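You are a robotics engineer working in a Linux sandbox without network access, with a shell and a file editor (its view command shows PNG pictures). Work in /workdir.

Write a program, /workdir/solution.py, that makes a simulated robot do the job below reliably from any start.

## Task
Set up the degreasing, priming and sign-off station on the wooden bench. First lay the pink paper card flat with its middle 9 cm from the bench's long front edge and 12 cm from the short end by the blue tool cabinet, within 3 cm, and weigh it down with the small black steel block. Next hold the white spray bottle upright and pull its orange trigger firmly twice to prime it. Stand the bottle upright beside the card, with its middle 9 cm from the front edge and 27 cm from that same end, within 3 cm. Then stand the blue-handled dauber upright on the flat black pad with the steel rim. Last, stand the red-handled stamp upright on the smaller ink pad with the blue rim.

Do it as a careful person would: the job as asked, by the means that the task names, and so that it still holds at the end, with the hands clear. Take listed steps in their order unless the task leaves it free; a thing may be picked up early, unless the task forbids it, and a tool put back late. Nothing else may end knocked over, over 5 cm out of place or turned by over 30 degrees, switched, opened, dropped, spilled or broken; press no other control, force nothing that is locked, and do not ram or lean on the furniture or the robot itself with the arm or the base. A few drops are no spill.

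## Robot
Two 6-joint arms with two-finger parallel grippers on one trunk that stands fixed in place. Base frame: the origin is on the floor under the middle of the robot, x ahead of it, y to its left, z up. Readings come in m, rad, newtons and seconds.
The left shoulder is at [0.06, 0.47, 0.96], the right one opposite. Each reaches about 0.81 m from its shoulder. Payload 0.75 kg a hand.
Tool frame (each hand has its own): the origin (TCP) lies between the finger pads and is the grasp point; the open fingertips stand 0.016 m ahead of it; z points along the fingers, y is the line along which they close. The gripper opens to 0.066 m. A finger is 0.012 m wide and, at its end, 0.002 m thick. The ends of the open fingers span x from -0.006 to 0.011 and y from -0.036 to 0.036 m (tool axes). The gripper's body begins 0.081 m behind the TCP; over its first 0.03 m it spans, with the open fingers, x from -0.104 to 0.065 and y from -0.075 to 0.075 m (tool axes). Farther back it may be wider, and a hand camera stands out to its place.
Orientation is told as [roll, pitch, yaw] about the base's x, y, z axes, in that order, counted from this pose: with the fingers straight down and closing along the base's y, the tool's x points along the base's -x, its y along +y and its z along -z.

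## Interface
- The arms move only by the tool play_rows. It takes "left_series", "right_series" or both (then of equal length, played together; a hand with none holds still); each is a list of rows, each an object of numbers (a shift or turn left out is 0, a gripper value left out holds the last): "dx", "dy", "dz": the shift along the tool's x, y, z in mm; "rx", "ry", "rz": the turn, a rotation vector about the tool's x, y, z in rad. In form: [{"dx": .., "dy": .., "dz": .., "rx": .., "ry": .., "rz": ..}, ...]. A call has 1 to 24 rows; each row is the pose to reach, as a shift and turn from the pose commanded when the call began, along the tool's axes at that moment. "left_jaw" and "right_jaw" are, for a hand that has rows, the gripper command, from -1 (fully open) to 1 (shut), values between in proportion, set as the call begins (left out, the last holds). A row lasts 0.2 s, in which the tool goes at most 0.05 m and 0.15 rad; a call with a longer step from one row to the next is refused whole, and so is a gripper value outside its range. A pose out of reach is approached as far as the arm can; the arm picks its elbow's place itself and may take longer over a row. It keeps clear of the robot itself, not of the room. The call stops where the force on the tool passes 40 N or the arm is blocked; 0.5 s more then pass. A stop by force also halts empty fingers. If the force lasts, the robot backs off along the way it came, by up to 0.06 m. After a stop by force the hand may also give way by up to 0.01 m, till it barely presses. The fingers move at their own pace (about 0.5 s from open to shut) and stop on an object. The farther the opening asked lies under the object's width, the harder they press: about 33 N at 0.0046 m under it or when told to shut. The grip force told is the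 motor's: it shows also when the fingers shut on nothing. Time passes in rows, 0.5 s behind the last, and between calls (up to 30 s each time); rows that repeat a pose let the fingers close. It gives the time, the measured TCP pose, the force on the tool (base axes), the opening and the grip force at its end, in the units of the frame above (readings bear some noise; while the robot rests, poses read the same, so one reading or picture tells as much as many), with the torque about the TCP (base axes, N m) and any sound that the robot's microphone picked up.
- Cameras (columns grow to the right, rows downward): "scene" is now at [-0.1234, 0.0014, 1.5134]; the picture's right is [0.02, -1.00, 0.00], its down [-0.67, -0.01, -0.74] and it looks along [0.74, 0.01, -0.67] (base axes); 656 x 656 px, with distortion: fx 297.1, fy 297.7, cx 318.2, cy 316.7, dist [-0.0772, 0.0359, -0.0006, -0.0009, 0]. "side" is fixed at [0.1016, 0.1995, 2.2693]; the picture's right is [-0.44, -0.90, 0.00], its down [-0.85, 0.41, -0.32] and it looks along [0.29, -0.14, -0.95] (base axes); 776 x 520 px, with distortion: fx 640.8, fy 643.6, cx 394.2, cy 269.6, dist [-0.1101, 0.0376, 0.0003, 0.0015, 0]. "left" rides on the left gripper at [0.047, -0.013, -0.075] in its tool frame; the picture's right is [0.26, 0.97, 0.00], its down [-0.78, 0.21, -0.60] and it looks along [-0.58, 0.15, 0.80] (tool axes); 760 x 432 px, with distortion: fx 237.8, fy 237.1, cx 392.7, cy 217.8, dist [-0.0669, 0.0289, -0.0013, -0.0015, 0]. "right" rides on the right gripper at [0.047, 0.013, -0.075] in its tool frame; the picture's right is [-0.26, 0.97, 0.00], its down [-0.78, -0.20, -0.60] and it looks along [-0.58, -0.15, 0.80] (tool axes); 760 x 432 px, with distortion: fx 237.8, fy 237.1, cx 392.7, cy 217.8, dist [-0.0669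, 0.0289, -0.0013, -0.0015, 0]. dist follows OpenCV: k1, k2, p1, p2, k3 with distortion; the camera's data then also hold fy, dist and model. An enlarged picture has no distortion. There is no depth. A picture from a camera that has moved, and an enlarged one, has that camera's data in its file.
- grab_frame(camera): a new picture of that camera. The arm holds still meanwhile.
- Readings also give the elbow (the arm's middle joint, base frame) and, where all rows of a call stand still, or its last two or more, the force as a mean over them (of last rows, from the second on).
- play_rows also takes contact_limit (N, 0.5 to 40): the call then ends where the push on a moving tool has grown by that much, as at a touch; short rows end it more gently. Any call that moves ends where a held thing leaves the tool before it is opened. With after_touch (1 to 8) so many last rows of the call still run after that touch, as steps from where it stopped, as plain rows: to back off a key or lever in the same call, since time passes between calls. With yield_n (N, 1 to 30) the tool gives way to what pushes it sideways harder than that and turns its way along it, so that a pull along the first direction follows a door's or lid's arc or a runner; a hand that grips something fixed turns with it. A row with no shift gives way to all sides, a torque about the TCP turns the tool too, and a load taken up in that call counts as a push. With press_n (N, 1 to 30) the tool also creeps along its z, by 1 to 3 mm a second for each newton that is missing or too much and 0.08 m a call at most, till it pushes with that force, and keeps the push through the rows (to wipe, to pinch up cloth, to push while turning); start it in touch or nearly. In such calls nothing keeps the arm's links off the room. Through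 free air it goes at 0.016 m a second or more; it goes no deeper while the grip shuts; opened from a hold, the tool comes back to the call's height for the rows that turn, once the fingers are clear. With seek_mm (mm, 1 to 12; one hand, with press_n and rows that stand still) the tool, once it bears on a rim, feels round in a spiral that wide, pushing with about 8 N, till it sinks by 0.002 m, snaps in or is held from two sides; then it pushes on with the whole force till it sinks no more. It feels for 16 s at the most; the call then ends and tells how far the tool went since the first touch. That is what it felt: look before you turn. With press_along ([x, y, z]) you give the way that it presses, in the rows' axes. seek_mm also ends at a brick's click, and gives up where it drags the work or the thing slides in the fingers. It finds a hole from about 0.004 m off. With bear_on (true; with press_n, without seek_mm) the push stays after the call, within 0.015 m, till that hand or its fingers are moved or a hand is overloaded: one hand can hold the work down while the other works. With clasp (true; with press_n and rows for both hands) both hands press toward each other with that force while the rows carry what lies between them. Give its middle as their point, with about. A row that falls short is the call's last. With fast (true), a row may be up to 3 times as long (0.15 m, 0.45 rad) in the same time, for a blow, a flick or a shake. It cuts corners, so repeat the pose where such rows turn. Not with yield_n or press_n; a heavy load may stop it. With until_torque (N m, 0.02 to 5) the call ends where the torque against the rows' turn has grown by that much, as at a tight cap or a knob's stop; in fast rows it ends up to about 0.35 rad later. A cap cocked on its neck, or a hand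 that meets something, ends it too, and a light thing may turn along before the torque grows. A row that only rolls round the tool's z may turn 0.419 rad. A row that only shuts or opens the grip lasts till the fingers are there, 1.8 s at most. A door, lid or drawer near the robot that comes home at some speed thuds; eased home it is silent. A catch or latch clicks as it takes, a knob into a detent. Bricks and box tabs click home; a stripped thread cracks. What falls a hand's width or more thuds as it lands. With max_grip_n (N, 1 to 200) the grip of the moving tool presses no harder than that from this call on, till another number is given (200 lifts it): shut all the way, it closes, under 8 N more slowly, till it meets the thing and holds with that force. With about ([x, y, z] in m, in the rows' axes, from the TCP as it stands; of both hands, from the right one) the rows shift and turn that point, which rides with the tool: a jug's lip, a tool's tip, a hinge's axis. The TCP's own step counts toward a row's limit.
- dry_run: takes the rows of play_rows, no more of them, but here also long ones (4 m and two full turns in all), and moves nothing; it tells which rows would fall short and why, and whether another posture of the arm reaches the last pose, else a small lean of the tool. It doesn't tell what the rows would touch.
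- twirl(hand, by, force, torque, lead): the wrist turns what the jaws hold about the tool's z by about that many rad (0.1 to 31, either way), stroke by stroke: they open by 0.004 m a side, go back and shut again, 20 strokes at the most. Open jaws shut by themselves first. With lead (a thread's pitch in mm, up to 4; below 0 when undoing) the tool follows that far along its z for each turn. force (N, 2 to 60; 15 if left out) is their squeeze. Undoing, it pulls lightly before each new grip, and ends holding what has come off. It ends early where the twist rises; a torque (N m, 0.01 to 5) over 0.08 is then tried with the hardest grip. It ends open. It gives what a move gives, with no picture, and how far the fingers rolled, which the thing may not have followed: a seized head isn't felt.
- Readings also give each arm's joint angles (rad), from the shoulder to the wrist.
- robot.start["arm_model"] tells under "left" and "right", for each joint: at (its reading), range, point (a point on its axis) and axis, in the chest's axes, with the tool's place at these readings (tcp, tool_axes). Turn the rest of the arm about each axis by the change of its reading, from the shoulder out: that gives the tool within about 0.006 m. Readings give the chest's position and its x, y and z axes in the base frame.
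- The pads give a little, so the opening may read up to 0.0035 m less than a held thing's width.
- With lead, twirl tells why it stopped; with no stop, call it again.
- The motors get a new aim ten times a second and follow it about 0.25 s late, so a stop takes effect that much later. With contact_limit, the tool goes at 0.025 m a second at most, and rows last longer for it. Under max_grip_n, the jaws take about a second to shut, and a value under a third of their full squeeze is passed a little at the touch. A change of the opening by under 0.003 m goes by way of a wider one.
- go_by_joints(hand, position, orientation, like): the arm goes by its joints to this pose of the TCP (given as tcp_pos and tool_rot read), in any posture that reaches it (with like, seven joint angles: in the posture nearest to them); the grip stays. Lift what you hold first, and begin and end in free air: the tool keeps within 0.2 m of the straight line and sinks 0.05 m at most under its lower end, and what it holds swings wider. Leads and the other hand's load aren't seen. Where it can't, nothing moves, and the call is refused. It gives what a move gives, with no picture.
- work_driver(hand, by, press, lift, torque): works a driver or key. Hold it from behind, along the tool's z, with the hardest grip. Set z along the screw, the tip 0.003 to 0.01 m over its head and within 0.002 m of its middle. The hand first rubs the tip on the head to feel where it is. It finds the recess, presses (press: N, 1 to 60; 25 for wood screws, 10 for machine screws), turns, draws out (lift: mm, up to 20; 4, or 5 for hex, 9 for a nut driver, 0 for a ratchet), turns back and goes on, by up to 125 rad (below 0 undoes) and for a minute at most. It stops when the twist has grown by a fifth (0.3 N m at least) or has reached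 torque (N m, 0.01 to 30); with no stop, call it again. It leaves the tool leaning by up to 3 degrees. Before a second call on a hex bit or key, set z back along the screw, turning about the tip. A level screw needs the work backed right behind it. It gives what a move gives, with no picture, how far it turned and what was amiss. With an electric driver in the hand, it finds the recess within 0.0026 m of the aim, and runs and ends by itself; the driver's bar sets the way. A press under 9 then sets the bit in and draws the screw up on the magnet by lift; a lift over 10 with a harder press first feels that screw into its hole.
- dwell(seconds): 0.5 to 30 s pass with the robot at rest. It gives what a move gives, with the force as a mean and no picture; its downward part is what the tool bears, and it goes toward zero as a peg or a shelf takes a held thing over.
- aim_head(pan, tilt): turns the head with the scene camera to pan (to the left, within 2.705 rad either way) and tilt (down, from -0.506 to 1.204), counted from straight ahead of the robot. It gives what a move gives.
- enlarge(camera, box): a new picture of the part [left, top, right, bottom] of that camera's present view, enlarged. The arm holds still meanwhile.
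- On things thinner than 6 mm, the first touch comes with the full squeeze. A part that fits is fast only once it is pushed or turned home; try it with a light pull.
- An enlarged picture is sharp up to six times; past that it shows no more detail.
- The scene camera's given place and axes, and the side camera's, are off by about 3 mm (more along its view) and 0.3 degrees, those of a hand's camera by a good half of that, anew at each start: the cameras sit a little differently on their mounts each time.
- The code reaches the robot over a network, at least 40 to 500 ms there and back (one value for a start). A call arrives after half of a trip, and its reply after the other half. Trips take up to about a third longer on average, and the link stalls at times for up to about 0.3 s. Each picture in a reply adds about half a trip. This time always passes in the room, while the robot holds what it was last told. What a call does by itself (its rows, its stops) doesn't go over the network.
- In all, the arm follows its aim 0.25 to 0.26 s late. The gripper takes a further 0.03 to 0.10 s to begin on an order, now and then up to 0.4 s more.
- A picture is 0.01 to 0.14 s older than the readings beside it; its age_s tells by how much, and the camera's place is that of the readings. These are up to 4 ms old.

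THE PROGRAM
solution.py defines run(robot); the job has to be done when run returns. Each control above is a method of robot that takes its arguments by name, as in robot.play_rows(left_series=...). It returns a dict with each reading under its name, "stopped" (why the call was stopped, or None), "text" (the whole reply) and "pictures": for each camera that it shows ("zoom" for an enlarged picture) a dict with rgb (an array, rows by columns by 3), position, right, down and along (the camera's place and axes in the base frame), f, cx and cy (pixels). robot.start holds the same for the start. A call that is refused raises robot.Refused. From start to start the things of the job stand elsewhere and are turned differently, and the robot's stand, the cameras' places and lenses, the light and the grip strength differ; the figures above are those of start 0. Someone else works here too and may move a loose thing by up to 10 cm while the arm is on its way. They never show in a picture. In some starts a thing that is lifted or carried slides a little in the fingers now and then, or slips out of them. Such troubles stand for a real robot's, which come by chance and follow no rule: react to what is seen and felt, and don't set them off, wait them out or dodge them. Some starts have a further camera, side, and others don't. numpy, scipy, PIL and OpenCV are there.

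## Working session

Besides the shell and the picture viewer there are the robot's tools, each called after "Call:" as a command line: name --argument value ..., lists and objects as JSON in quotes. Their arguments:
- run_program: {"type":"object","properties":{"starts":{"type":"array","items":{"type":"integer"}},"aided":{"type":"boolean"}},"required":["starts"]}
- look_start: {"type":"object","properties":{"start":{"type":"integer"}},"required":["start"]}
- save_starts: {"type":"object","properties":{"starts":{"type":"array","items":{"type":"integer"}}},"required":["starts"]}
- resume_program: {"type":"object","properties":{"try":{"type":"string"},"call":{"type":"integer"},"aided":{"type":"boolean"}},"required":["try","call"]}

Start 0 reads:
time: 0.0
left_tcp_pos: [0.277, 0.0877, 1.1405]
left_tool_rot: [0.008, 0.008, -0.002]
left_force: [0.0, 2.3, -1.7]
left_moment: [-0.02, 0.0, -0.02]
left_finger_gap: 0.0659
left_grasp_force: 0.0
left_joint angles: [1.052, 0.393, 0.0, 0.745, 0.003, 2.016, 1.052]
left_elbow: [0.1447, 0.3229, 1.2164]
right_tcp_pos: [0.2653, -0.118, 1.1413]
right_tool_rot: [-0.009, 0.004, 0.0]
right_force: [-0.1, 1.0, 0.0]
right_moment: [-0.04, 0.04, 0.01]
right_finger_gap: 0.0659
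right_grasp_force: 0.1
right_joint angles: [1.044, 0.236, 0.0, 0.983, -0.002, 1.934, 1.042]
right_elbow: [0.1233, -0.3599, 1.2382]
chest position: [-0.0, 0.0, 0.9598]
chest axes: [[1.0, -0.0004, 0.0], [0.0004, 1.0, 0.0], [0.0, 0.0, 1.0]]
head pan, tilt: [0.016, 0.733]
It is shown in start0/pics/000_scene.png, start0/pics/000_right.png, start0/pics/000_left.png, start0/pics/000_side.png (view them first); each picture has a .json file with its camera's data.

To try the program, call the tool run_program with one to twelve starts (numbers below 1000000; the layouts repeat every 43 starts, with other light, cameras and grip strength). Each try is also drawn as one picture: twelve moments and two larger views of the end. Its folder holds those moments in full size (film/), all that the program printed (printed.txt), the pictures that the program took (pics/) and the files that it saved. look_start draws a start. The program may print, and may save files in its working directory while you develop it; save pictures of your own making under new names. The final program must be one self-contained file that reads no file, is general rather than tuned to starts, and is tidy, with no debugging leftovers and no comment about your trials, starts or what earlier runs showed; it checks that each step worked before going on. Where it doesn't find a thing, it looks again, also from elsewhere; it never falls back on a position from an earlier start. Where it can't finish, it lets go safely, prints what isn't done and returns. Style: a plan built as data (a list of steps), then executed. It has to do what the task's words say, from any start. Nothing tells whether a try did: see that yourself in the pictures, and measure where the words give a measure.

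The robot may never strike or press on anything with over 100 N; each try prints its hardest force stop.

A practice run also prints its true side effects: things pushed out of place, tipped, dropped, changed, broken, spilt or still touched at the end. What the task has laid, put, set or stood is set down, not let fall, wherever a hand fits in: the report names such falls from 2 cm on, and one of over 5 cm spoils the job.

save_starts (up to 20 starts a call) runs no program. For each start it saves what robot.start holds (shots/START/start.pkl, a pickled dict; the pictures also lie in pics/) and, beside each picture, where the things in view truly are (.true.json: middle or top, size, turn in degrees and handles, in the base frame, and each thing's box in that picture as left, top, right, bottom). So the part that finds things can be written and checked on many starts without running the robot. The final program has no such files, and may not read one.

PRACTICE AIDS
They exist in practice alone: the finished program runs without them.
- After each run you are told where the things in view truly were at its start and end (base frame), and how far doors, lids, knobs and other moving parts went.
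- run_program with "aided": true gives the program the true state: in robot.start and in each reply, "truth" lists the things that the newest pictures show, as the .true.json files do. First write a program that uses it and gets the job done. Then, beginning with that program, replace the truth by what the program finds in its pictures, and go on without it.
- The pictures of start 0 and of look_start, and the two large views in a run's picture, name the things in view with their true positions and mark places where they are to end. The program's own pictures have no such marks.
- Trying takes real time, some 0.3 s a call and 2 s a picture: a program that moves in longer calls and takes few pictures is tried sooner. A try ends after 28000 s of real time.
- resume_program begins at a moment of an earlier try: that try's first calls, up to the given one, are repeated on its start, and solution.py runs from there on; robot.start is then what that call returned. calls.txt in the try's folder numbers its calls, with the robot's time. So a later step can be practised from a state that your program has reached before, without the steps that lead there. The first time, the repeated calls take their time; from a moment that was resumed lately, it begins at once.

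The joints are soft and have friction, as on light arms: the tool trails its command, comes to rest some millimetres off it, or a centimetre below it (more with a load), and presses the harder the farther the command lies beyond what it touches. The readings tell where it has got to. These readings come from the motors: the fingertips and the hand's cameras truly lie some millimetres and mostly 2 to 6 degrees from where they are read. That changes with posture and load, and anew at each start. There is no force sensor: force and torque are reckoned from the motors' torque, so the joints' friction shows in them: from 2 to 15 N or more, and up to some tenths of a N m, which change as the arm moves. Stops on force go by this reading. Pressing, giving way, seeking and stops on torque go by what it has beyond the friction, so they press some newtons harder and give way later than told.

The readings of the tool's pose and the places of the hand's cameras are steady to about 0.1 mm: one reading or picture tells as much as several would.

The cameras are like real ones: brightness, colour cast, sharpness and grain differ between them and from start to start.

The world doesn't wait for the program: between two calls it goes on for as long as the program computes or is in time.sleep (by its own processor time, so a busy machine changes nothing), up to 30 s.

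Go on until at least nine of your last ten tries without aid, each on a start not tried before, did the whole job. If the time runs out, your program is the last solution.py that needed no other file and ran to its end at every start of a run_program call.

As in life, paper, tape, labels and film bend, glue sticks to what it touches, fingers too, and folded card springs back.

```bash
cd /workdir; ls -la; ls -R start0 | head -50; cat start0/pics/*.json; nproc; free -g; python3 -V
```

```text
total 16
drwxr-xr-x  4 agent agent 4096 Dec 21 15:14 .
drwxr-xr-x 22 root  root  4096 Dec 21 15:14 ..
drwxr-xr-x  2 agent agent 4096 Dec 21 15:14 pics
drwxr-xr-x  3 agent agent 4096 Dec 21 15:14 start0
start0:
pics

start0/pics:
000_left.json
000_left.png
000_right.json
000_right.png
000_scene.json
000_scene.png
000_side.json
000_side.png
{"position": [0.2303, 0.0741, 1.2165], "right": [-0.2547, 0.967, 0.0104], "down": [0.7811, 0.1993, 0.5917], "along": [0.5701, 0.1588, -0.8061], "f": 237.8, "cx": 392.7, "cy": 217.8, "fy": 237.1, "dist": [-0.0669, 0.0289, -0.0013, -0.0015, 0], "model": "radial", "age_s": 0.031}{"position": [0.2173, -0.1031, 1.2174], "right": [0.2554, 0.9668, -0.0102], "down": [0.7785, -0.1993, 0.5952], "along": [0.5733, -0.1599, -0.8036], "f": 237.8, "cx": 392.7, "cy": 217.8, "fy": 237.1, "dist": [-0.0669, 0.0289, -0.0013, -0.0015, 0], "model": "radial", "age_s": 0.037}{"position": [-0.1234, 0.0014, 1.5134], "right": [0.0159, -0.9999, 0.0], "down": [-0.6687, -0.0106, -0.7434], "along": [0.7433, 0.0118, -0.6688], "f": 297.1, "cx": 318.2, "cy": 316.7, "fy": 297.7, "dist": [-0.0772, 0.0359, -0.0006, -0.0009, 0], "model": "radial", "age_s": 0.029}{"position": [0.1016, 0.1995, 2.2693], "right": [-0.4371, -0.8994, 0.0], "down": [-0.8521, 0.414, -0.3202], "along": [0.288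, -0.1399, -0.9474], "f": 640.8, "cx": 394.2, "cy": 269.6, "fy": 643.6, "dist": [-0.1101, 0.0376, 0.0003, 0.0015, 0], "model": "radial", "age_s": 0.036}2
               total        used        free      shared  buff/cache   available
Mem:               3           0           3           0           0           3
Swap:              0           0           0
Python 3.13.15
```

View /workdir/start0/pics/000_scene.png

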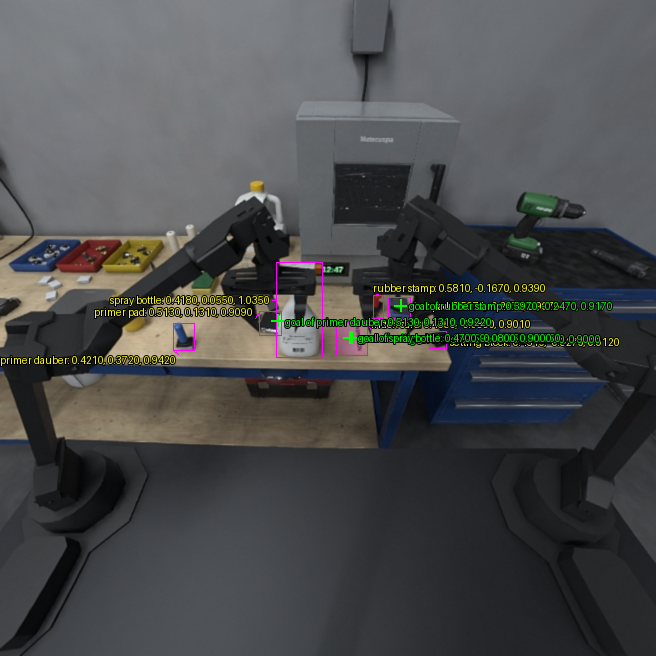

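View /workdir/start0/pics/000_side.png

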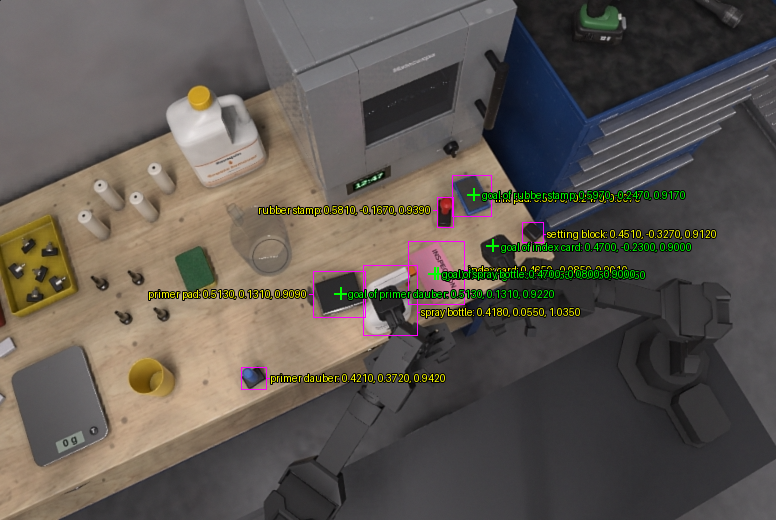

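View /workdir/start0/pics/000_left.png

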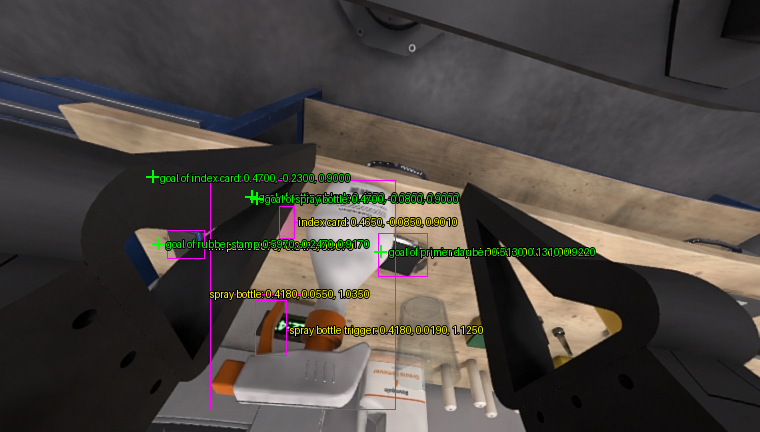

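View /workdir/start0/pics/000_right.png

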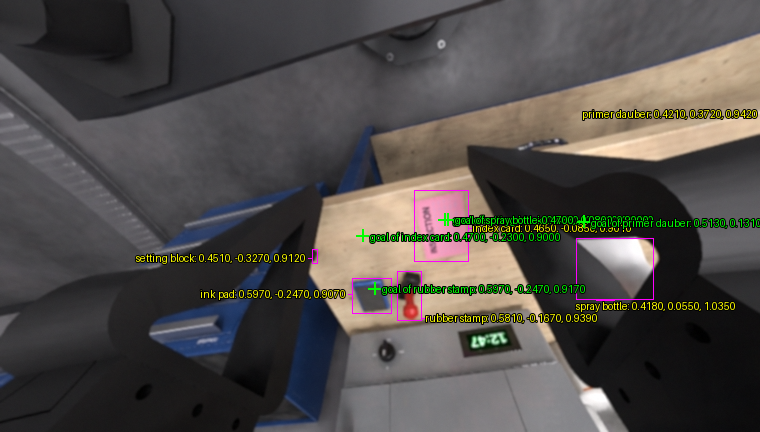

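Call:
save_starts --starts '[0,1,2,3,4,5,6,7,8,9,10,11,12,13,14,15,16,17,18,19]'

```text
shots/0: start.pkl, pics/000_scene.true.json, pics/000_right.true.json, pics/000_left.true.json, pics/000_side.true.json
shots/1: start.pkl, pics/000_scene.true.json, pics/000_right.true.json, pics/000_left.true.json, pics/000_side.true.json
shots/2: start.pkl, pics/000_scene.true.json, pics/000_right.true.json, pics/000_left.true.json, pics/000_side.true.json
shots/3: start.pkl, pics/000_scene.true.json, pics/000_right.true.json, pics/000_left.true.json, pics/000_side.true.json
shots/4: start.pkl, pics/000_scene.true.json, pics/000_right.true.json, pics/000_left.true.json, pics/000_side.true.json
shots/5: start.pkl, pics/000_scene.true.json, pics/000_right.true.json, pics/000_left.true.json, pics/000_side.true.json
shots/6: start.pkl, pics/000_scene.true.json, pics/000_right.true.json, pics/000_left.true.json, pics/000_side.true.json
shots/7: start.pkl, pics/000_scene.true.json, pics/000_right.true.json, pics/000_left.true.json, pics/000_side.true.json
shots/8: start.pkl, pics/000_scene.true.json, pics/000_right.true.json, pics/000_left.true.json, pics/000_side.true.json
shots/9: start.pkl, pics/000_scene.true.json, pics/000_right.true.json, pics/000_left.true.json, pics/000_side.true.json
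shots/10: start.pkl, pics/000_scene.true.json, pics/000_right.true.json, pics/000_left.true.json, pics/000_side.true.json
shots/11: start.pkl, pics/000_scene.true.json, pics/000_right.true.json, pics/000_left.true.json, pics/000_side.true.json
shots/12: start.pkl, pics/000_scene.true.json, pics/000_right.true.json, pics/000_left.true.json, pics/000_side.true.json
shots/13: start.pkl, pics/000_scene.true.json, pics/000_right.true.json, pics/000_left.true.json, pics/000_side.true.json
shots/14: start.pkl, pics/000_scene.true.json, pics/000_right.true.json, pics/000_left.true.json, pics/000_side.true.json
shots/15: start.pkl, pics/000_scene.true.json, pics/000_right.true.json, pics/000_left.true.json, pics/000_side.true.json
shots/16: start.pkl, pics/000_scene.true.json, pics/000_right.true.json, pics/000_left.true.json, pics/000_side.true.json
shots/17: start.pkl, pics/000_scene.true.json, pics/000_right.true.json, pics/000_left.true.json, pics/000_side.true.json
shots/18: start.pkl, pics/000_scene.true.json, pics/000_right.true.json, pics/000_left.true.json, pics/000_side.true.json
shots/19: start.pkl, pics/000_scene.true.json, pics/000_right.true.json, pics/000_left.true.json, pics/000_side.true.json
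```

```bash
cd /workdir; ls -R shots/0 shots/1; cat shots/0/pics/000_side.true.json; echo; python3 -c "
import pickle,pprint
s=pickle.load(open('shots/0/start.pkl','rb'))
for k,v in s.items():
    if k=='pictures':
        for c,p in v.items(): print(c,{a:(b.shape if a=='rgb' else b) for a,b in p.items()})
    else: print(k); pprint.pprint(v,width=200)
"; pip list 2>/dev/null
```

```text
shots/0:
pics
start.pkl

shots/0/pics:
000_left.json
000_left.png
000_left.true.json
000_right.json
000_right.png
000_right.true.json
000_scene.json
000_scene.png
000_scene.true.json
000_side.json
000_side.png
000_side.true.json

shots/1:
pics
start.pkl

shots/1/pics:
000_left.json
000_left.png
000_left.true.json
000_right.json
000_right.png
000_right.true.json
000_scene.json
000_scene.png
000_scene.true.json
000_side.json
000_side.png
000_side.true.json
{"time_s": 0.0, "things": [{"name": "index card", "centre": [0.465, -0.085, 0.901], "size": [0.127, 0.076, 0.002], "yaw": 180.0, "tilt": 0, "foot_top_z": [0.9, 0.902], "box": [408, 241, 464, 304]}, {"name": "fitting bench top", "top": [0.73, 0.85, 0.9], "size": [2.388, 0.688], "yaw": -90.0}, {"name": "setting block", "centre": [0.451, -0.327, 0.912], "size": [0.04, 0.03, 0.025], "yaw": 18.0, "tilt": 0, "foot_top_z": [0.9, 0.925], "box": [522, 222, 543, 242]}, {"name": "spray bottle", "centre": [0.418, 0.055, 1.035], "size": [0.111, 0.058, 0.27], "yaw": 90.0, "tilt": 0, "foot_top_z": [0.9, 1.17], "box": [363, 265, 417, 335]}, {"name": "spray bottle trigger", "centre": [0.418, 0.019, 1.125], "handles": [[0.418, 0.012, 1.12]], "moves": "turns", "axis": [1.0, 0.0, 0.0], "pivot": [0.418, 0.023, 1.148], "now": -0.0, "shut_open": [0.0, 20.0]}, {"name": "primer dauber", "centre": [0.421, 0.372, 0.942], "size": [0.042, 0.032, 0.085], "yaw": 98.0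, "tilt": 0, "foot_top_z": [0.9, 0.985], "box": [241, 367, 266, 389]}, {"name": "primer pad", "centre": [0.513, 0.131, 0.909], "size": [0.1, 0.08, 0.019], "yaw": -98.0, "tilt": 0, "foot_top_z": [0.9, 0.919], "box": [313, 271, 365, 317]}, {"name": "rubber stamp", "centre": [0.581, -0.167, 0.939], "size": [0.062, 0.03, 0.078], "yaw": 151.0, "tilt": 0, "foot_top_z": [0.9, 0.978], "box": [437, 197, 453, 227]}, {"name": "ink pad", "centre": [0.597, -0.247, 0.907], "size": [0.09, 0.06, 0.014], "yaw": 176.0, "tilt": 0, "foot_top_z": [0.9, 0.914], "box": [452, 175, 491, 216]}]}
stopped
None
text
('time: 0.0\n'
 'left_tcp_pos: [0.277, 0.0877, 1.1405]\n'
 'left_tool_rot: [0.008, 0.008, -0.002]\n'
 'left_force: [0.0, 2.3, -1.7]\n'
 'left_moment: [-0.02, 0.0, -0.02]\n'
 'left_finger_gap: 0.0659\n'
 'left_grasp_force: 0.0\n'
 'left_joint angles: [1.052, 0.393, 0.0, 0.745, 0.003, 2.016, 1.052]\n'
 'left_elbow: [0.1447, 0.3229, 1.2164]\n'
 'right_tcp_pos: [0.2653, -0.118, 1.1413]\n'
 'right_tool_rot: [-0.009, 0.004, 0.0]\n'
 'right_force: [-0.1, 1.0, 0.0]\n'
 'right_moment: [-0.04, 0.04, 0.01]\n'
 'right_finger_gap: 0.0659\n'
 'right_grasp_force: 0.1\n'
 'right_joint angles: [1.044, 0.236, 0.0, 0.983, -0.002, 1.934, 1.042]\n'
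 'right_elbow: [0.1233, -0.3599, 1.2382]\n'
 'chest position: [-0.0, 0.0, 0.9598]\n'
 'chest axes: [[1.0, -0.0004, 0.0], [0.0004, 1.0, 0.0], [0.0, 0.0, 1.0]]\n'
 'head pan, tilt: [0.016, 0.733]')
time
0.0
left_tcp_pos
[0.277, 0.0877, 1.1405]
left_tool_rot
[0.008, 0.008, -0.002]
left_force
[0.0, 2.3, -1.7]
left_moment
[-0.02, 0.0, -0.02]
left_finger_gap
0.0659
left_grasp_force
0.0
left_joint angles
[1.052, 0.393, 0.0, 0.745, 0.003, 2.016, 1.052]
left_elbow
[0.1447, 0.3229, 1.2164]
right_tcp_pos
[0.2653, -0.118, 1.1413]
right_tool_rot
[-0.009, 0.004, 0.0]
right_force
[-0.1, 1.0, 0.0]
right_moment
[-0.04, 0.04, 0.01]
right_finger_gap
0.0659
right_grasp_force
0.1
right_joint angles
[1.044, 0.236, 0.0, 0.983, -0.002, 1.934, 1.042]
right_elbow
[0.1233, -0.3599, 1.2382]
chest position
[-0.0, 0.0, 0.9598]
chest axes
[[1.0, -0.0004, 0.0], [0.0004, 1.0, 0.0], [0.0, 0.0, 1.0]]
head pan, tilt
[0.016, 0.733]
scene {'position': array([-1.2340e-01,  1.4000e-03,  1.5134e+00]), 'right': array([ 0.0159, -0.9999,  0.    ]), 'down': array([-0.6687, -0.0106, -0.7434]), 'along': array([ 0.7433,  0.0118, -0.6688]), 'f': 297.1, 'cx': 318.2, 'cy': 316.7, 'fy': 297.7, 'dist': array([-0.0772,  0.0359, -0.0006, -0.0009,  0.    ]), 'model': 'radial', 'age_s': 0.029, 'rgb': (656, 656, 3)}
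right {'position': array([ 0.2173, -0.1031,  1.2174]), 'right': array([ 0.2554,  0.9668, -0.0102]), 'down': array([ 0.7785, -0.1993,  0.5952]), 'along': array([ 0.5733, -0.1599, -0.8036]), 'f': 237.8, 'cx': 392.7, 'cy': 217.8, 'fy': 237.1, 'dist': array([-0.0669,  0.0289, -0.0013, -0.0015,  0.    ]), 'model': 'radial', 'age_s': 0.037, 'rgb': (432, 760, 3)}
left {'position': array([0.2303, 0.0741, 1.2165]), 'right': array([-0.2547,  0.967 ,  0.0104]), 'down': array([0.7811, 0.1993, 0.5917]), 'along': array([ 0.5701,  0.1588, -0.8061]), 'f': 237.8, 'cx': 392.7, 'cy': 217.8, 'fy': 237.1, 'dist': array([-0.0669,  0.0289, -0.0013, -0.0015,  0.    ]), 'model': 'radial', 'age_s': 0.031, 'rgb': (432, 760, 3)}
side {'position': array([0.1016, 0.1995, 2.2693]), 'right': array([-0.4371, -0.8994,  0.    ]), 'down': array([-0.8521,  0.414 , -0.3202]), 'along': array([ 0.288 , -0.1399, -0.9474]), 'f': 640.8, 'cx': 394.2, 'cy': 269.6, 'fy': 643.6, 'dist': array([-0.1101,  0.0376,  0.0003,  0.0015,  0.    ]), 'model': 'radial', 'age_s': 0.036, 'rgb': (520, 776, 3)}
arm_model
{'left': {'at': [1.05296, 0.39183, 0.0, 0.74595, 0.00401, 2.01586, 1.05261],
          'axis': [[0.0, 0.0, -1.0], [0.8689, 0.4951, 0.0], [0.0, 0.0, 0.0], [0.8689, 0.4951, 0.0], [-0.4494, 0.7887, -0.4196], [0.8697, 0.4936, -0.0036], [0.0091, -0.0088, 0.9999]],
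          'point': [[0.06, 0.47, -0.048], [0.06, 0.47, 0.0], [0.06, 0.47, 0.0], [0.144, 0.3226, 0.2545], [0.2338, 0.1649, 0.3384], [0.2788, 0.086, 0.3804], [0.2778, 0.087, 0.2757]],
          'range': [[-3.05433, 3.05433], [-1.81514, 1.22173], [0.0, 0.0], [0.03491, 3.10669], [-3.05433, 3.05433], [-1.8326, 2.19911], [-3.05433, 3.05433]],
          'slides': [False, False, False, False, False, False, False],
          'tcp': [0.277, 0.0878, 0.1807],
          'tool_axes': [[-1.0, 0.0012, 0.0083], [0.0013, 1.0, 0.0088], [-0.0083, 0.0088, -0.9999]]},
 'right': {'at': [1.04406, 0.23632, 0.0, 0.9821, -0.00087, 1.93348, 1.04231],
           'axis': [[0.0, 0.0, 1.0], [-0.8645, 0.5027, 0.0], [0.0, 0.0, 0.0], [-0.8645, 0.5027, 0.0], [0.4718, 0.8114, 0.3451], [-0.8643, 0.503, -0.0009], [-0.0044, -0.0093, -0.9999]],
           'point': [[0.06, -0.47, -0.0481], [0.06, -0.47, 0.0], [0.06, -0.47, 0.0], [0.1244, -0.3592, 0.2777], [0.2188, -0.197, 0.3467], [0.2659, -0.1158, 0.3813], [0.2655, -0.1168, 0.2765]],
           'range': [[-3.05433, 3.05433], [-1.81514, 1.22173], [0.0, 0.0], [0.03491, 3.10669], [-3.05433, 3.05433], [-1.8326, 2.19911], [-3.05433, 3.05433]],
           'slides': [False, False, False, False, False, False, False],
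           'tcp': [0.2651, -0.1177, 0.1815],
           'tool_axes': [[-1.0, -0.0007, 0.0036], [-0.0007, 1.0, -0.0093], [-0.0036, -0.0093, -1.0]]}}
```

Call:
save_starts --starts '[20,21,22,23,24,25,26,27,28,29,30,31,32,33,34,35,36,37,38,39]'

```text
shots/20: start.pkl, pics/000_scene.true.json, pics/000_right.true.json, pics/000_left.true.json, pics/000_side.true.json
shots/21: start.pkl, pics/000_scene.true.json, pics/000_right.true.json, pics/000_left.true.json, pics/000_side.true.json
shots/22: start.pkl, pics/000_scene.true.json, pics/000_right.true.json, pics/000_left.true.json, pics/000_side.true.json
shots/23: start.pkl, pics/000_scene.true.json, pics/000_right.true.json, pics/000_left.true.json, pics/000_side.true.json
shots/24: start.pkl, pics/000_scene.true.json, pics/000_right.true.json, pics/000_left.true.json, pics/000_side.true.json
shots/25: start.pkl, pics/000_scene.true.json, pics/000_right.true.json, pics/000_left.true.json, pics/000_side.true.json
shots/26: start.pkl, pics/000_scene.true.json, pics/000_right.true.json, pics/000_left.true.json, pics/000_side.true.json
shots/27: start.pkl, pics/000_scene.true.json, pics/000_right.true.json, pics/000_left.true.json, pics/000_side.true.json
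shots/28: start.pkl, pics/000_scene.true.json, pics/000_right.true.json, pics/000_left.true.json, pics/000_side.true.json
shots/29: start.pkl, pics/000_scene.true.json, pics/000_right.true.json, pics/000_left.true.json, pics/000_side.true.json
shots/30: start.pkl, pics/000_scene.true.json, pics/000_right.true.json, pics/000_left.true.json, pics/000_side.true.json
shots/31: start.pkl, pics/000_scene.true.json, pics/000_right.true.json, pics/000_left.true.json, pics/000_side.true.json
shots/32: start.pkl, pics/000_scene.true.json, pics/000_right.true.json, pics/000_left.true.json, pics/000_side.true.json
shots/33: start.pkl, pics/000_scene.true.json, pics/000_right.true.json, pics/000_left.true.json, pics/000_side.true.json
shots/34: start.pkl, pics/000_scene.true.json, pics/000_right.true.json, pics/000_left.true.json, pics/000_side.true.json
shots/35: start.pkl, pics/000_scene.true.json, pics/000_right.true.json, pics/000_left.true.json, pics/000_side.true.json
shots/36: start.pkl, pics/000_scene.true.json, pics/000_right.true.json, pics/000_left.true.json, pics/000_side.true.json
shots/37: start.pkl, pics/000_scene.true.json, pics/000_right.true.json, pics/000_left.true.json, pics/000_side.true.json
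shots/38: start.pkl, pics/000_scene.true.json, pics/000_right.true.json, pics/000_left.true.json, pics/000_side.true.json
shots/39: start.pkl, pics/000_scene.true.json, pics/000_right.true.json, pics/000_left.true.json, pics/000_side.true.json
```

Call:
save_starts --starts '[40,41,42,43,44,45]'

```text
shots/40: start.pkl, pics/000_scene.true.json, pics/000_right.true.json, pics/000_left.true.json, pics/000_side.true.json
shots/41: start.pkl, pics/000_scene.true.json, pics/000_right.true.json, pics/000_left.true.json, pics/000_side.true.json
shots/42: start.pkl, pics/000_scene.true.json, pics/000_right.true.json, pics/000_left.true.json, pics/000_side.true.json
shots/43: start.pkl, pics/000_scene.true.json, pics/000_right.true.json, pics/000_left.true.json, pics/000_side.true.json
shots/44: start.pkl, pics/000_scene.true.json, pics/000_right.true.json, pics/000_left.true.json, pics/000_side.true.json
shots/45: start.pkl, pics/000_scene.true.json, pics/000_right.true.json, pics/000_left.true.json, pics/000_side.true.json
```

```bash
cd /workdir; python3 -m pip list 2>/dev/null; python3 -c "
import cv2,scipy,numpy;print(cv2.__version__,scipy.__version__,numpy.__version__)"
cat > tab.py <<'E'
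import json,glob,pickle
for s in range(46):
    T={}
    for f in glob.glob(f'shots/{s}/pics/*.true.json'):
        for t in json.load(open(f))['things']: T[t['name']]=t
    st=pickle.load(open(f'shots/{s}/start.pkl','rb'))
    print(s,list(st['pictures']),st['left_tcp_pos'],st['right_tcp_pos'],st['chest position'],st['chest axes'][0])
    for n,t in sorted(T.items()):
        print('    ',n,t.get('centre',t.get('top')),t.get('size'),t.get('yaw'),t.get('tilt'), t.get('pivot',''), t.get('handles',''))
E
python3 tab.py | head -150
```

```text
4.12.0 1.16.1 2.3.5
0 ['scene', 'right', 'left', 'side'] [0.277, 0.0877, 1.1405] [0.2653, -0.118, 1.1413] [-0.0, 0.0, 0.9598] [1.0, -0.0004, 0.0]
     fitting bench top [0.73, 0.85, 0.9] [2.388, 0.688] -90.0 None  
     index card [0.465, -0.085, 0.901] [0.127, 0.076, 0.002] 180.0 0  
     ink pad [0.597, -0.247, 0.907] [0.09, 0.06, 0.014] 176.0 0  
     primer dauber [0.421, 0.372, 0.942] [0.042, 0.032, 0.085] 98.0 0  
     primer pad [0.513, 0.131, 0.909] [0.1, 0.08, 0.019] -98.0 0  
     rubber stamp [0.581, -0.167, 0.939] [0.062, 0.03, 0.078] 151.0 0  
     setting block [0.451, -0.327, 0.912] [0.04, 0.03, 0.025] 18.0 0  
     spray bottle [0.418, 0.055, 1.035] [0.111, 0.058, 0.27] 90.0 0  
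     spray bottle trigger [0.418, 0.019, 1.125] None None None [0.418, 0.023, 1.148] [[0.418, 0.012, 1.12]]
1 ['scene', 'right', 'left', 'side'] [0.3974, 0.4705, 1.1382] [0.2976, -0.1921, 1.142] [0.0, -0.0, 0.96] [1.0, -0.0004, 0.0]
     adhesive nozzle [0.745, 0.48, 0.93] [0.026, 0.026, 0.06] 180.0 0  
     fitting bench top [0.73, 0.8, 0.9] [2.388, 0.688] -90.0 None  
     index card [0.453, -0.12, 0.901] [0.127, 0.076, 0.002] 180.0 0  
     ink pad [0.641, -0.298, 0.907] [0.09, 0.06, 0.014] 49.0 0  
     kitchen scale [0.55, 0.73, 0.909] [0.17, 0.22, 0.018] -90.0 0  
     kitchen scale tare button [0.464, 0.675, 0.919] None None None  [[0.464, 0.675, 0.921]]
     plastic cup [0.5, 0.51, 0.95] [0.074, 0.072, 0.1] 180.0 0  
     primer dauber [0.415, 0.284, 0.942] [0.042, 0.032, 0.085] -39.0 0  
     primer pad [0.425, 0.164, 0.909] [0.1, 0.08, 0.019] 166.0 0  
     rubber stamp [0.541, -0.332, 0.939] [0.062, 0.03, 0.078] -132.0 0  
     setting block [0.468, -0.384, 0.912] [0.04, 0.03, 0.025] 99.0 0  
     sponge [0.7, 0.35, 0.916] None None None  
     spray bottle [0.42, 0.026, 1.035] [0.111, 0.058, 0.27] 90.0 0  
     spray bottle trigger [0.42, -0.01, 1.125] None None None [0.42, -0.006, 1.148] [[0.42, -0.017, 1.12]]
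2 ['scene', 'right', 'left', 'side'] [0.3071, 0.1783, 1.171] [0.2756, -0.0915, 1.1402] [-0.0, 0.0, 0.9601] [1.0, 0.0, 0.0]
     fitting bench top [0.73, 0.95, 0.9] [2.388, 0.688] -90.0 None  
     index card [0.427, -0.094, 0.901] [0.127, 0.076, 0.002] -180.0 0  
     ink pad [0.63, 0.02, 0.907] [0.09, 0.06, 0.014] -25.0 0  
     measuring jug [0.68, 0.34, 0.972] [0.173, 0.12, 0.145] 20.0 0  [[0.756, 0.367, 0.98]]
     primer dauber [0.42, 0.398, 0.942] [0.042, 0.032, 0.085] 171.0 0  
     primer pad [0.478, 0.306, 0.909] [0.1, 0.08, 0.019] 89.0 0  
     rubber stamp [0.666, -0.221, 0.939] [0.062, 0.03, 0.078] 128.0 0  
     setting block [0.43, -0.22, 0.912] [0.04, 0.03, 0.025] -180.0 0  
     spray bottle [0.446, 0.175, 1.035] [0.111, 0.058, 0.27] 90.0 0  
     spray bottle trigger [0.446, 0.139, 1.125] None None None [0.446, 0.143, 1.148] [[0.446, 0.132, 1.12]]
     warming oven door [0.711, -0.034, 1.215] None None None [0.71, 0.158, 1.15] [[0.645, -0.185, 1.215]]
3 ['scene', 'right', 'left', 'side'] [0.2767, 0.0892, 1.1415] [0.2869, -0.2076, 1.142] [0.0002, 0.0, 0.96] [1.0, 0.0, 0.0]
     fitting bench top [0.73, 0.85, 0.9] [2.388, 0.688] -90.0 None  
     index card [0.433, -0.183, 0.901] [0.127, 0.076, 0.002] -180.0 0  
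     ink pad [0.64, -0.232, 0.907] [0.09, 0.06, 0.014] 170.0 0  
     primer dauber [0.428, 0.43, 0.942] [0.042, 0.032, 0.085] -35.0 0  
     primer pad [0.413, 0.222, 0.909] [0.1, 0.08, 0.019] -87.0 0  
     rubber stamp [0.428, -0.265, 0.939] [0.062, 0.03, 0.078] -10.0 0  
     setting block [0.434, -0.329, 0.912] [0.04, 0.03, 0.025] 13.0 0  
     spray bottle [0.415, -0.012, 1.035] [0.111, 0.058, 0.27] 90.0 0  
     spray bottle trigger [0.415, -0.048, 1.125] None None None [0.415, -0.044, 1.148] [[0.415, -0.055, 1.12]]
     warming oven door [0.711, -0.134, 1.215] None None None [0.71, 0.058, 1.15] [[0.645, -0.285, 1.215]]
     warming oven heat dial [0.694, -0.24, 0.972] None None None [0.705, -0.24, 0.972] [[0.695, -0.24, 0.972]]
4 ['scene', 'right', 'left', 'side'] [0.2835, 0.0635, 1.1404] [0.3103, -0.17, 1.1417] [0.0003, -0.0, 0.96] [1.0, 0.0, 0.0]
     fitting bench top [0.78, 0.85, 0.9] [2.388, 0.688] -90.0 None  
     index card [0.498, -0.083, 0.901] [0.127, 0.076, 0.002] -180.0 0  
     ink pad [0.548, -0.237, 0.907] [0.09, 0.06, 0.014] -78.0 0  
     primer dauber [0.477, 0.299, 0.942] [0.042, 0.032, 0.085] -64.0 0  
     primer pad [0.56, 0.226, 0.909] [0.1, 0.08, 0.019] -93.0 0  
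     rubber stamp [0.721, -0.313, 0.939] [0.062, 0.03, 0.078] -128.0 0  
     setting block [0.48, -0.32, 0.912] [0.04, 0.03, 0.025] -180.0 0  
     spray bottle [0.549, 0.03, 1.035] [0.111, 0.058, 0.27] 90.0 0  
     spray bottle trigger [0.549, -0.006, 1.125] None None None [0.549, -0.002, 1.148] [[0.549, -0.013, 1.12]]
5 ['scene', 'right', 'left', 'side'] [0.2824, 0.0687, 1.1404] [0.2942, -0.1971, 1.1419] [-0.0001, -0.0, 0.9599] [1.0, -0.0004, 0.0]
     fitting bench top [0.78, 0.8, 0.9] [2.388, 0.688] -90.0 None  
     index card [0.507, -0.148, 0.901] [0.127, 0.076, 0.002] 180.0 0  
     ink pad [0.55, -0.285, 0.907] [0.09, 0.06, 0.014] 73.0 0  
     primer dauber [0.581, 0.343, 0.942] [0.042, 0.032, 0.085] 39.0 0  
     primer pad [0.54, 0.21, 0.909] [0.1, 0.08, 0.019] -69.0 0  
     rubber stamp [0.713, -0.347, 0.939] [0.062, 0.03, 0.078] 36.0 0  
     setting block [0.48, -0.37, 0.912] [0.04, 0.03, 0.025] 180.0 0  
     spray bottle [0.468, 0.069, 1.035] [0.111, 0.058, 0.27] 90.0 0  
     spray bottle trigger [0.468, 0.033, 1.125] None None None [0.468, 0.037, 1.148] [[0.468, 0.026, 1.12]]
6 ['scene', 'right', 'left', 'side'] [0.2638, 0.1217, 1.1416] [0.2778, -0.0833, 1.14] [-0.0003, 0.0002, 0.96] [1.0, 0.0, 0.0]
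     fitting bench top [0.73, 0.9, 0.9] [2.388, 0.688] -90.0 None  
     index card [0.456, -0.005, 0.901] [0.127, 0.076, 0.002] -180.0 0  
     ink pad [0.478, -0.165, 0.907] [0.09, 0.06, 0.014] -140.0 0  
     primer dauber [0.493, 0.5, 0.942] [0.042, 0.032, 0.085] -115.0 0  
     primer pad [0.474, 0.284, 0.909] [0.1, 0.08, 0.019] 161.0 0  
     rubber stamp [0.614, -0.228, 0.939] [0.062, 0.03, 0.078] -39.0 0  
     setting block [0.495, -0.278, 0.912] [0.04, 0.03, 0.025] 165.0 0  
     spray bottle [0.498, 0.101, 1.035] [0.111, 0.058, 0.27] 90.0 0  
     spray bottle trigger [0.498, 0.065, 1.125] None None None [0.498, 0.069, 1.148] [[0.498, 0.058, 1.12]]
     warming oven door [0.711, -0.084, 1.215] None None None [0.71, 0.108, 1.15] [[0.645, -0.235, 1.215]]
7 ['scene', 'right', 'left', 'side'] [0.2773, 0.088, 1.1407] [0.3002, -0.1878, 1.1418] [0.0003, -0.0001, 0.9601] [1.0, -0.0004, 0.0]
     fitting bench top [0.73, 0.85, 0.9] [2.388, 0.688] -90.0 None  
     index card [0.44, -0.139, 0.901] [0.127, 0.076, 0.002] 180.0 0  
     ink pad [0.636, -0.077, 0.907] [0.09, 0.06, 0.014] -23.0 0  
     primer dauber [0.511, 0.341, 0.942] [0.042, 0.032, 0.085] -62.0 0  
     primer pad [0.49, 0.165, 0.909] [0.1, 0.08, 0.019] -59.0 0  
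     rubber stamp [0.618, -0.246, 0.939] [0.062, 0.03, 0.078] -27.0 0  
     setting block [0.465, -0.337, 0.912] [0.04, 0.03, 0.025] -4.0 0  
     spray bottle [0.485, 0.002, 1.035] [0.111, 0.058, 0.27] 90.0 0  
     spray bottle trigger [0.485, -0.034, 1.125] None None None [0.485, -0.03, 1.148] [[0.485, -0.041, 1.12]]
     warming oven door [0.711, -0.134, 1.215] None None None [0.71, 0.058, 1.15] [[0.645, -0.285, 1.215]]
     warming oven heat dial [0.694, -0.24, 0.972] None None None [0.705, -0.24, 0.972] [[0.695, -0.24, 0.972]]
8 ['scene', 'right', 'left', 'side'] [0.3971, 0.4697, 1.1382] [0.3014, -0.1861, 1.1419] [-0.0001, -0.0, 0.9601] [1.0, 0.0, 0.0]
     adhesive nozzle [0.77, 0.485, 0.93] [0.026, 0.026, 0.06] -180.0 0  
     fitting bench top [0.83, 0.75, 0.9] [2.388, 0.688] -90.0 None  
     index card [0.567, -0.18, 0.901] [0.127, 0.076, 0.002] -180.0 0  
     ink pad [0.733, -0.234, 0.907] [0.09, 0.06, 0.014] -83.0 0  
     kitchen scale [0.65, 0.68, 0.909] [0.17, 0.22, 0.018] -90.0 0  
     kitchen scale tare button [0.564, 0.625, 0.919] None None None  [[0.564, 0.625, 0.921]]
     plastic cup [0.6, 0.46, 0.95] [0.074, 0.072, 0.1] -180.0 0  
     primer dauber [0.544, 0.274, 0.942] [0.042, 0.032, 0.085] 59.0 0  
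     primer pad [0.572, 0.152, 0.909] [0.1, 0.08, 0.019] -117.0 0  
     rubber stamp [0.565, -0.301, 0.939] [0.062, 0.03, 0.078] 125.0 0  
     setting block [0.53, -0.42, 0.912] [0.04, 0.03, 0.025] -180.0 0  
     spray bottle [0.522, -0.082, 1.035] [0.111, 0.058, 0.27] 90.0 0  
     spray bottle trigger [0.522, -0.118, 1.125] None None None [0.522, -0.114, 1.148] [[0.522, -0.125, 1.12]]
9 ['scene', 'right', 'left', 'side'] [0.3971, 0.4696, 1.1379] [0.3372, -0.327, 1.1431] [0.0001, 0.0002, 0.9599] [1.0, -0.0004, 0.0]
     adhesive nozzle [0.67, 0.485, 0.93] [0.026, 0.026, 0.06] 180.0 0  
     fitting bench top [0.73, 0.75, 0.9] [2.388, 0.688] -90.0 None  
     index card [0.434, -0.218, 0.901] [0.127, 0.076, 0.002] 180.0 0  
     ink pad [0.558, -0.408, 0.907] [0.09, 0.06, 0.014] -74.0 0  
     kitchen scale [0.55, 0.68, 0.909] [0.17, 0.22, 0.018] -90.0 0  
     kitchen scale tare button [0.464, 0.625, 0.919] None None None  [[0.464, 0.625, 0.921]]
     plastic cup [0.5, 0.46, 0.95] [0.074, 0.072, 0.1] 180.0 0  
     primer dauber [0.487, 0.369, 0.942] [0.042, 0.032, 0.085] 170.0 0  
     primer pad [0.451, 0.137, 0.909] [0.1, 0.08, 0.019] -49.0 0  
     rubber stamp [0.409, -0.353, 0.939] [0.062, 0.03, 0.078] 79.0 0  
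     setting block [0.43, -0.42, 0.912] [0.04, 0.03, 0.025] 180.0 0  
     spray bottle [0.427, -0.023, 1.035] [0.111, 0.058, 0.27] 90.0 0  
     spray bottle trigger [0.427, -0.059, 1.125] None None None [0.427, -0.055, 1.148] [[0.427, -0.066, 1.12]]
     warming oven door [0.711, -0.234, 1.215] None None None [0.71, -0.042, 1.15] [[0.645, -0.385, 1.215]]
     warming oven heat dial [0.694, -0.34, 0.972] None None None [0.705, -0.34, 0.972] [[0.695, -0.34, 0.972]]
10 ['scene', 'right', 'left', 'side'] [0.2844, 0.0599, 1.1397] [0.2564, -0.1361, 1.1415] [-0.0002, -0.0001, 0.96] [1.0, -0.0004, 0.0]
     fitting bench top [0.73, 0.85, 0.9] [2.388, 0.688] -90.0 None  
     index card [0.434, -0.118, 0.901] [0.127, 0.076, 0.002] 180.0 0  
     ink pad [0.614, -0.239, 0.907] [0.09, 0.06, 0.014] 4.0 0  
     primer dauber [0.548, 0.402, 0.942] [0.042, 0.032, 0.085] 69.0 0  
     primer pad [0.432, 0.185, 0.909] [0.1, 0.08, 0.019] -53.0 0  
     rubber stamp [0.48, -0.215, 0.939] [0.062, 0.03, 0.078] 24.0 0  
     setting block [0.452, -0.328, 0.912] [0.04, 0.03, 0.025] 0.0 0  
     spray bottle [0.459, -0.001, 1.035] [0.111, 0.058, 0.27] 90.0 0  
     spray bottle trigger [0.459, -0.037, 1.125] None None None [0.459, -0.033, 1.148] [[0.459, -0.044, 1.12]]
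11 ['scene', 'right', 'left', 'side'] [0.2748, 0.0944, 1.1417] [0.3027, -0.1844, 1.1414] [-0.0, -0.0001, 0.9599] [1.0, -0.0004, 0.0]
     fitting bench top [0.78, 0.85, 0.9] [2.388, 0.688] -90.0 None  
     index card [0.493, -0.178, 0.901] [0.127, 0.076, 0.002] 180.0 0  
     ink pad [0.702, -0.175, 0.907] [0.09, 0.06, 0.014] -67.0 0  
     primer dauber [0.512, 0.333, 0.942] [0.042, 0.032, 0.085] 152.0 0  
     primer pad [0.51, 0.221, 0.909] [0.1, 0.08, 0.019] 30.0 0  
     rubber stamp [0.519, -0.271, 0.939] [0.062, 0.03, 0.078] -4.0 0  
     setting block [0.48, -0.32, 0.912] [0.04, 0.03, 0.025] 180.0 0  
     spray bottle [0.502, 0.031, 1.035] [0.111, 0.058, 0.27] 90.0 0  
     spray bottle trigger [0.502, -0.005, 1.125] None None None [0.502, -0.001, 1.148] [[0.502, -0.012, 1.12]]
12 ['scene', 'right', 'left', 'side'] [0.397, 0.4702, 1.1368] [0.276, -0.222, 1.1426] [0.0, 0.0001, 0.96] [1.0, 0.0, 0.0]
     adhesive nozzle [0.745, 0.48, 0.93] [0.026, 0.026, 0.06] -180.0 0  
     fitting bench top [0.73, 0.8, 0.9] [2.388, 0.688] -90.0 None  
     index card [0.431, -0.214, 0.901] [0.127, 0.076, 0.002] -180.0 0  
     ink pad [0.563, -0.238, 0.907] [0.09, 0.06, 0.014] 174.0 0  
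     kitchen scale [0.55, 0.73, 0.909] [0.17, 0.22, 0.018] -90.0 0  
     kitchen scale tare button [0.464, 0.675, 0.919] None None None  [[0.464, 0.675, 0.921]]
     plastic cup [0.5, 0.51, 0.95] [0.074, 0.072, 0.1] -180.0 0  Traceback (most recent call last):
  File "/workdir/tab.py", line 9, in <module>
    print('    ',n,t.get('centre',t.get('top')),t.get('size'),t.get('yaw'),t.get('tilt'), t.get('pivot',''), t.get('handles',''))
    ~~~~~^^^^^^^^^^^^^^^^^^^^^^^^^^^^^^^^^^^^^^^^^^^^^^^^^^^^^^^^^^^^^^^^^^^^^^^^^^^^^^^^^^^^^^^^^^^^^^^^^^^^^^^^^^^^^^^^^^^^^^^^
BrokenPipeError: [Errno 32] Broken pipe
```

```bash
cd /workdir; cat > tab2.py <<'E'
import json,glob,pickle
import numpy as np
print('s  front  end | card(rel) | block | bottle | dauber | ppad | stamp | ipad   (rel: dist from front edge, dist from end, yaw)')
for s in range(46):
    T={}
    for f in glob.glob(f'shots/{s}/pics/*.true.json'):
        for t in json.load(open(f))['things']: T[t['name']]=t
    st=pickle.load(open(f'shots/{s}/start.pkl','rb'))
    b=T['fitting bench top']['top']
    fx=b[0]-0.35; ey=b[1]-1.2
    out=f'{s:2d} {fx:.2f} {ey:.2f} y{T["fitting bench top"]["yaw"]:.0f}'
    for n in ['index card','setting block','spray bottle','primer dauber','primer pad','rubber stamp','ink pad']:
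        if n in T:
            c=T[n]['centre']; out+=f'|{(c[0]-fx)*1000:4.0f}{(c[1]-ey)*1000:4.0f}{T[n]["yaw"]:5.0f}'
            if T[n]['tilt']: out+='T'
        else: out+='|      ?      '
    print(out, 'side' in st['pictures'])
E
python3 tab2.py
```

```text
s  front  end | card(rel) | block | bottle | dauber | ppad | stamp | ipad   (rel: dist from front edge, dist from end, yaw)
 0 0.38 -0.35 y-90|  85 265  180|  71  23   18|  38 405   90|  41 722   98| 133 481  -98| 201 183  151| 217 103  176 True
 1 0.38 -0.40 y-90|  73 280  180|  88  16   99|  40 426   90|  35 684  -39|  45 564  166| 161  68 -132| 261 102   49 True
 2 0.38 -0.25 y-90|  47 156 -180|  50  30 -180|  66 425   90|  40 648  171|  98 556   89| 286  29  128| 250 270  -25 True
 3 0.38 -0.35 y-90|  53 167 -180|  54  21   13|  35 338   90|  48 780  -35|  33 572  -87|  48  85  -10| 260 118  170 True
 4 0.43 -0.35 y-90|  68 267 -180|  50  30 -180| 119 380   90|  47 649  -64| 130 576  -93| 291  37 -128| 118 113  -78 True
 5 0.43 -0.40 y-90|  77 252  180|  50  30  180|  38 469   90| 151 743   39| 110 610  -69| 283  53   36| 120 115   73 True
 6 0.38 -0.30 y-90|  76 295 -180| 115  22  165| 118 401   90| 113 800 -115|  94 584  161| 234  72  -39|  98 135 -140 True
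 7 0.38 -0.35 y-90|  60 211  180|  85  13   -4| 105 352   90| 131 691  -62| 110 515  -59| 238 104  -27| 256 273  -23 True
 8 0.48 -0.45 y-90|  87 270 -180|  50  30 -180|  42 368   90|  64 724   59|  92 602 -117|  85 149  125| 253 216  -83 True
 9 0.38 -0.45 y-90|  54 232  180|  50  30  180|  47 427   90| 107 819  170|  71 587  -49|  29  97   79| 178  42  -74 True
10 0.38 -0.35 y-90|  54 232  180|  72  22    0|  79 349   90| 168 752   69|  52 535  -53| 100 135   24| 234 111    4 True
11 0.43 -0.35 y-90|  63 172  180|  50  30  180|  72 381   90|  82 683  152|  80 571   30|  89  79   -4| 272 175  -67 True
12 0.38 -0.40 y-90|  51 186 -180|  86  19  107|  60 357   90| 121 654  130| 128 512  -80| 218  46  121| 183 162  174 True
13 0.38 -0.45 y-90| 114 278 -180|  77  17 -118|  80 430   90| 106 811  172|  48 671  102|  68 106   90| 283 258  -54 True
14 0.38 -0.35 y-90|  92 207  180|  70  22  -23|  56 338   90| 109 663   18| 111 507  -23|  60  95   70| 273  84 -167 True
15 0.43 -0.40 y-90|  46 227 -180|  31  14  176|  75 341   90| 105 788 -134|  99 676  117| 149 133   56| 259 235   39 True
16 0.38 -0.35 y-90|  50 249  180|  82  28   -8|  30 412   90| 139 672   23|  65 554    4| 226 102  -94| 200 207   95 True
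17 0.33 -0.20 y-90|  64 208 -180|  50  30 -180| 116 370   90|  34 648   77| 118 500 -140| 261  35 -145| 233 240   57 True
18 0.38 -0.45 y-90|  56 123 -180|  20  18  -89| 101 384   90|  88 770  175|  84 504 -168| 165  61   18| 277 138  -48 True
19 0.38 -0.35 y-90|  54 177  180|  39  20 -167|  90 341   90| 177 764 -158|  82 527 -148| 269  86  169| 279 163   12 True
20 0.38 -0.35 y-90|  47 116  180|  52  20   51|  33 287   90|  81 582  133|  56 476 -109| 280  84  -51| 235 273   -3 True
21 0.38 -0.35 y-90|  90 280 -180|  69  27  168|  50 397   90|  45 695  118| 132 670   90| 221 147  109|  78 105 -172 True
22 0.43 -0.40 y-90|  53 254  180|  91  25   -5|  94 360   90|  88 691  177| 116 521   69|  68 145  -48| 267 104  124 True
23 0.33 -0.35 y-90|  59 166 -180|  90  20  143|  83 343   90|  19 694  124|  73 485   78| 165 128   92| 249 232 -142 True
24 0.43 -0.30 y-90|  56 118 -180|  50  30 -180|  69 324   90|  50 745   56|  98 526  -30| 182 184 -176| 246  57 -105 True
25 0.38 -0.45 y-90|  66 201  180|  99  21 -118|  76 355   90|  33 661  145|  39 474   90| 167 127   84| 258 258    6 True
26 0.38 -0.35 y-90|  58 141 -180|  50  30 -180|  88 386   90|  71 738   25|  79 530   -1|  57  78  171| 268 113   38 True
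27 0.38 -0.35 y-90|  80 192  180|  50  30  180|  36 360   90| 149 674   52| 133 467   92|  97 105  106| 234 208  -60 True
28 0.33 -0.35 y-90|  50 247  180|  52  16   91|  63 407   90|  18 649   15|  93 518  180| 117  57 -130| 271 204  103 True
29 0.43 -0.35 y-90|  61 159  180|  80  21 -107|  96 382   90| 150 731   -3|  41 533 -177| 291  81   16| 213 176  -65 True
30 0.33 -0.35 y-90|  55 204  180|  59  14  173|  40 322   90|  42 673  106|  43 502   99| 264  27 -176| 292 170   85 True
31 0.38 -0.45 y-90|  50 207 -180|  39  21 -149|  24 364   90|  62 763 -180| 112 528  -43| 147  70   61| 236 252   54 True
32 0.38 -0.35 y-90|  62 254  180|  53  24  -17|  68 402   90|  26 721  -20|  58 604    7| 100 141  170| 257 181   -8 True
33 0.33 -0.35 y-90|  58 208 -180|  67  17  149| 100 322   90| 159 739  -93| 119 568  -47| 215  62  106| 210 256 -147 True
34 0.38 -0.35 y-90|  49 101  180|  24  24  -87|  31 316   90|  98 747 -159|  56 485 -123| 212  30  140| 286 154   36 True
35 0.38 -0.35 y-90|  68 233 -180|  50  30 -180|  87 340   90|  60 810  -46| 115 496   32| 116 113   29| 214 168  111 True
36 0.33 -0.35 y-90|  63 179  180| 101  19  -75|  59 438   90| 189 710   88|  59 637  -18| 166 154  -82| 266 122  -62 True
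37 0.43 -0.40 y-90|  51 140 -180|  73  18   -6|  87 384   90|  28 694   67| 121 532  144| 197  48  163| 282 205   56 True
38 0.43 -0.35 y-90|  79 262 -180|  50  30 -180|  75 376   90|  57 660  -64|  83 518  114| 136  51  -94| 112 150   17 True
39 0.38 -0.40 y-90|  64 105  180|  75  15   -6|  54 367   90| 125 593  103|  39 592  -97| 154  86   99| 277 102   15 True
40 0.33 -0.30 y-90|  55 180  180|  76  13 -175|  47 351   90| 111 724   50| 100 532  178| 127  75  171| 277 204 -161 True
41 0.33 -0.35 y-90|  70 220 -180|  50  30 -180| 101 319   90|  56 762  -12|  93 567   17| 188  94  115|  91 129 -168 True
42 0.33 -0.35 y-90|  58 238  180|  50  30  180|  84 419   90|  52 751   59| 127 612  -81| 256  28  -33| 235 156   88 True
43 0.38 -0.35 y-90|  85 265  180|  71  23   18|  38 405   90|  41 722   98| 133 481  -98| 201 183  151| 217 103  176 True
44 0.38 -0.40 y-90|  73 280  180|  88  16   99|  40 426   90|  35 684  -39|  45 564  166| 161  68 -132| 261 102   49 True
45 0.38 -0.25 y-90|  47 156 -180|  50  30 -180|  66 425   90|  40 648  171|  98 556   89| 286  29  128| 250 270  -25 True
```

```bash
cd /workdir; python3 -c "
import cv2,numpy as np
ims=[cv2.imread(f'shots/{s}/pics/000_side.png') for s in range(1,10)]
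print([i.shape for i in ims])
ims=[cv2.resize(i,(640,430)) for i in ims]
cv2.imwrite('m_side.png',np.vstack([np.hstack(ims[i:i+3]) for i in (0,3,6)]))
ims=[cv2.imread(f'shots/{s}/pics/000_scene.png') for s in range(1,10)]
print([i.shape for i in ims])
ims=[i[100:480] for i in ims]
cv2.imwrite('m_scene.png',np.vstack([np.hstack(ims[i:i+3]) for i in (0,3,6)]))
"
```

```text
[(520, 776, 3), (520, 776, 3), (520, 776, 3), (520, 776, 3), (520, 776, 3), (520, 776, 3), (520, 776, 3), (520, 776, 3), (520, 776, 3)]
[(656, 656, 3), (656, 656, 3), (656, 656, 3), (656, 656, 3), (656, 656, 3), (656, 656, 3), (656, 656, 3), (656, 656, 3), (656, 656, 3)]
```

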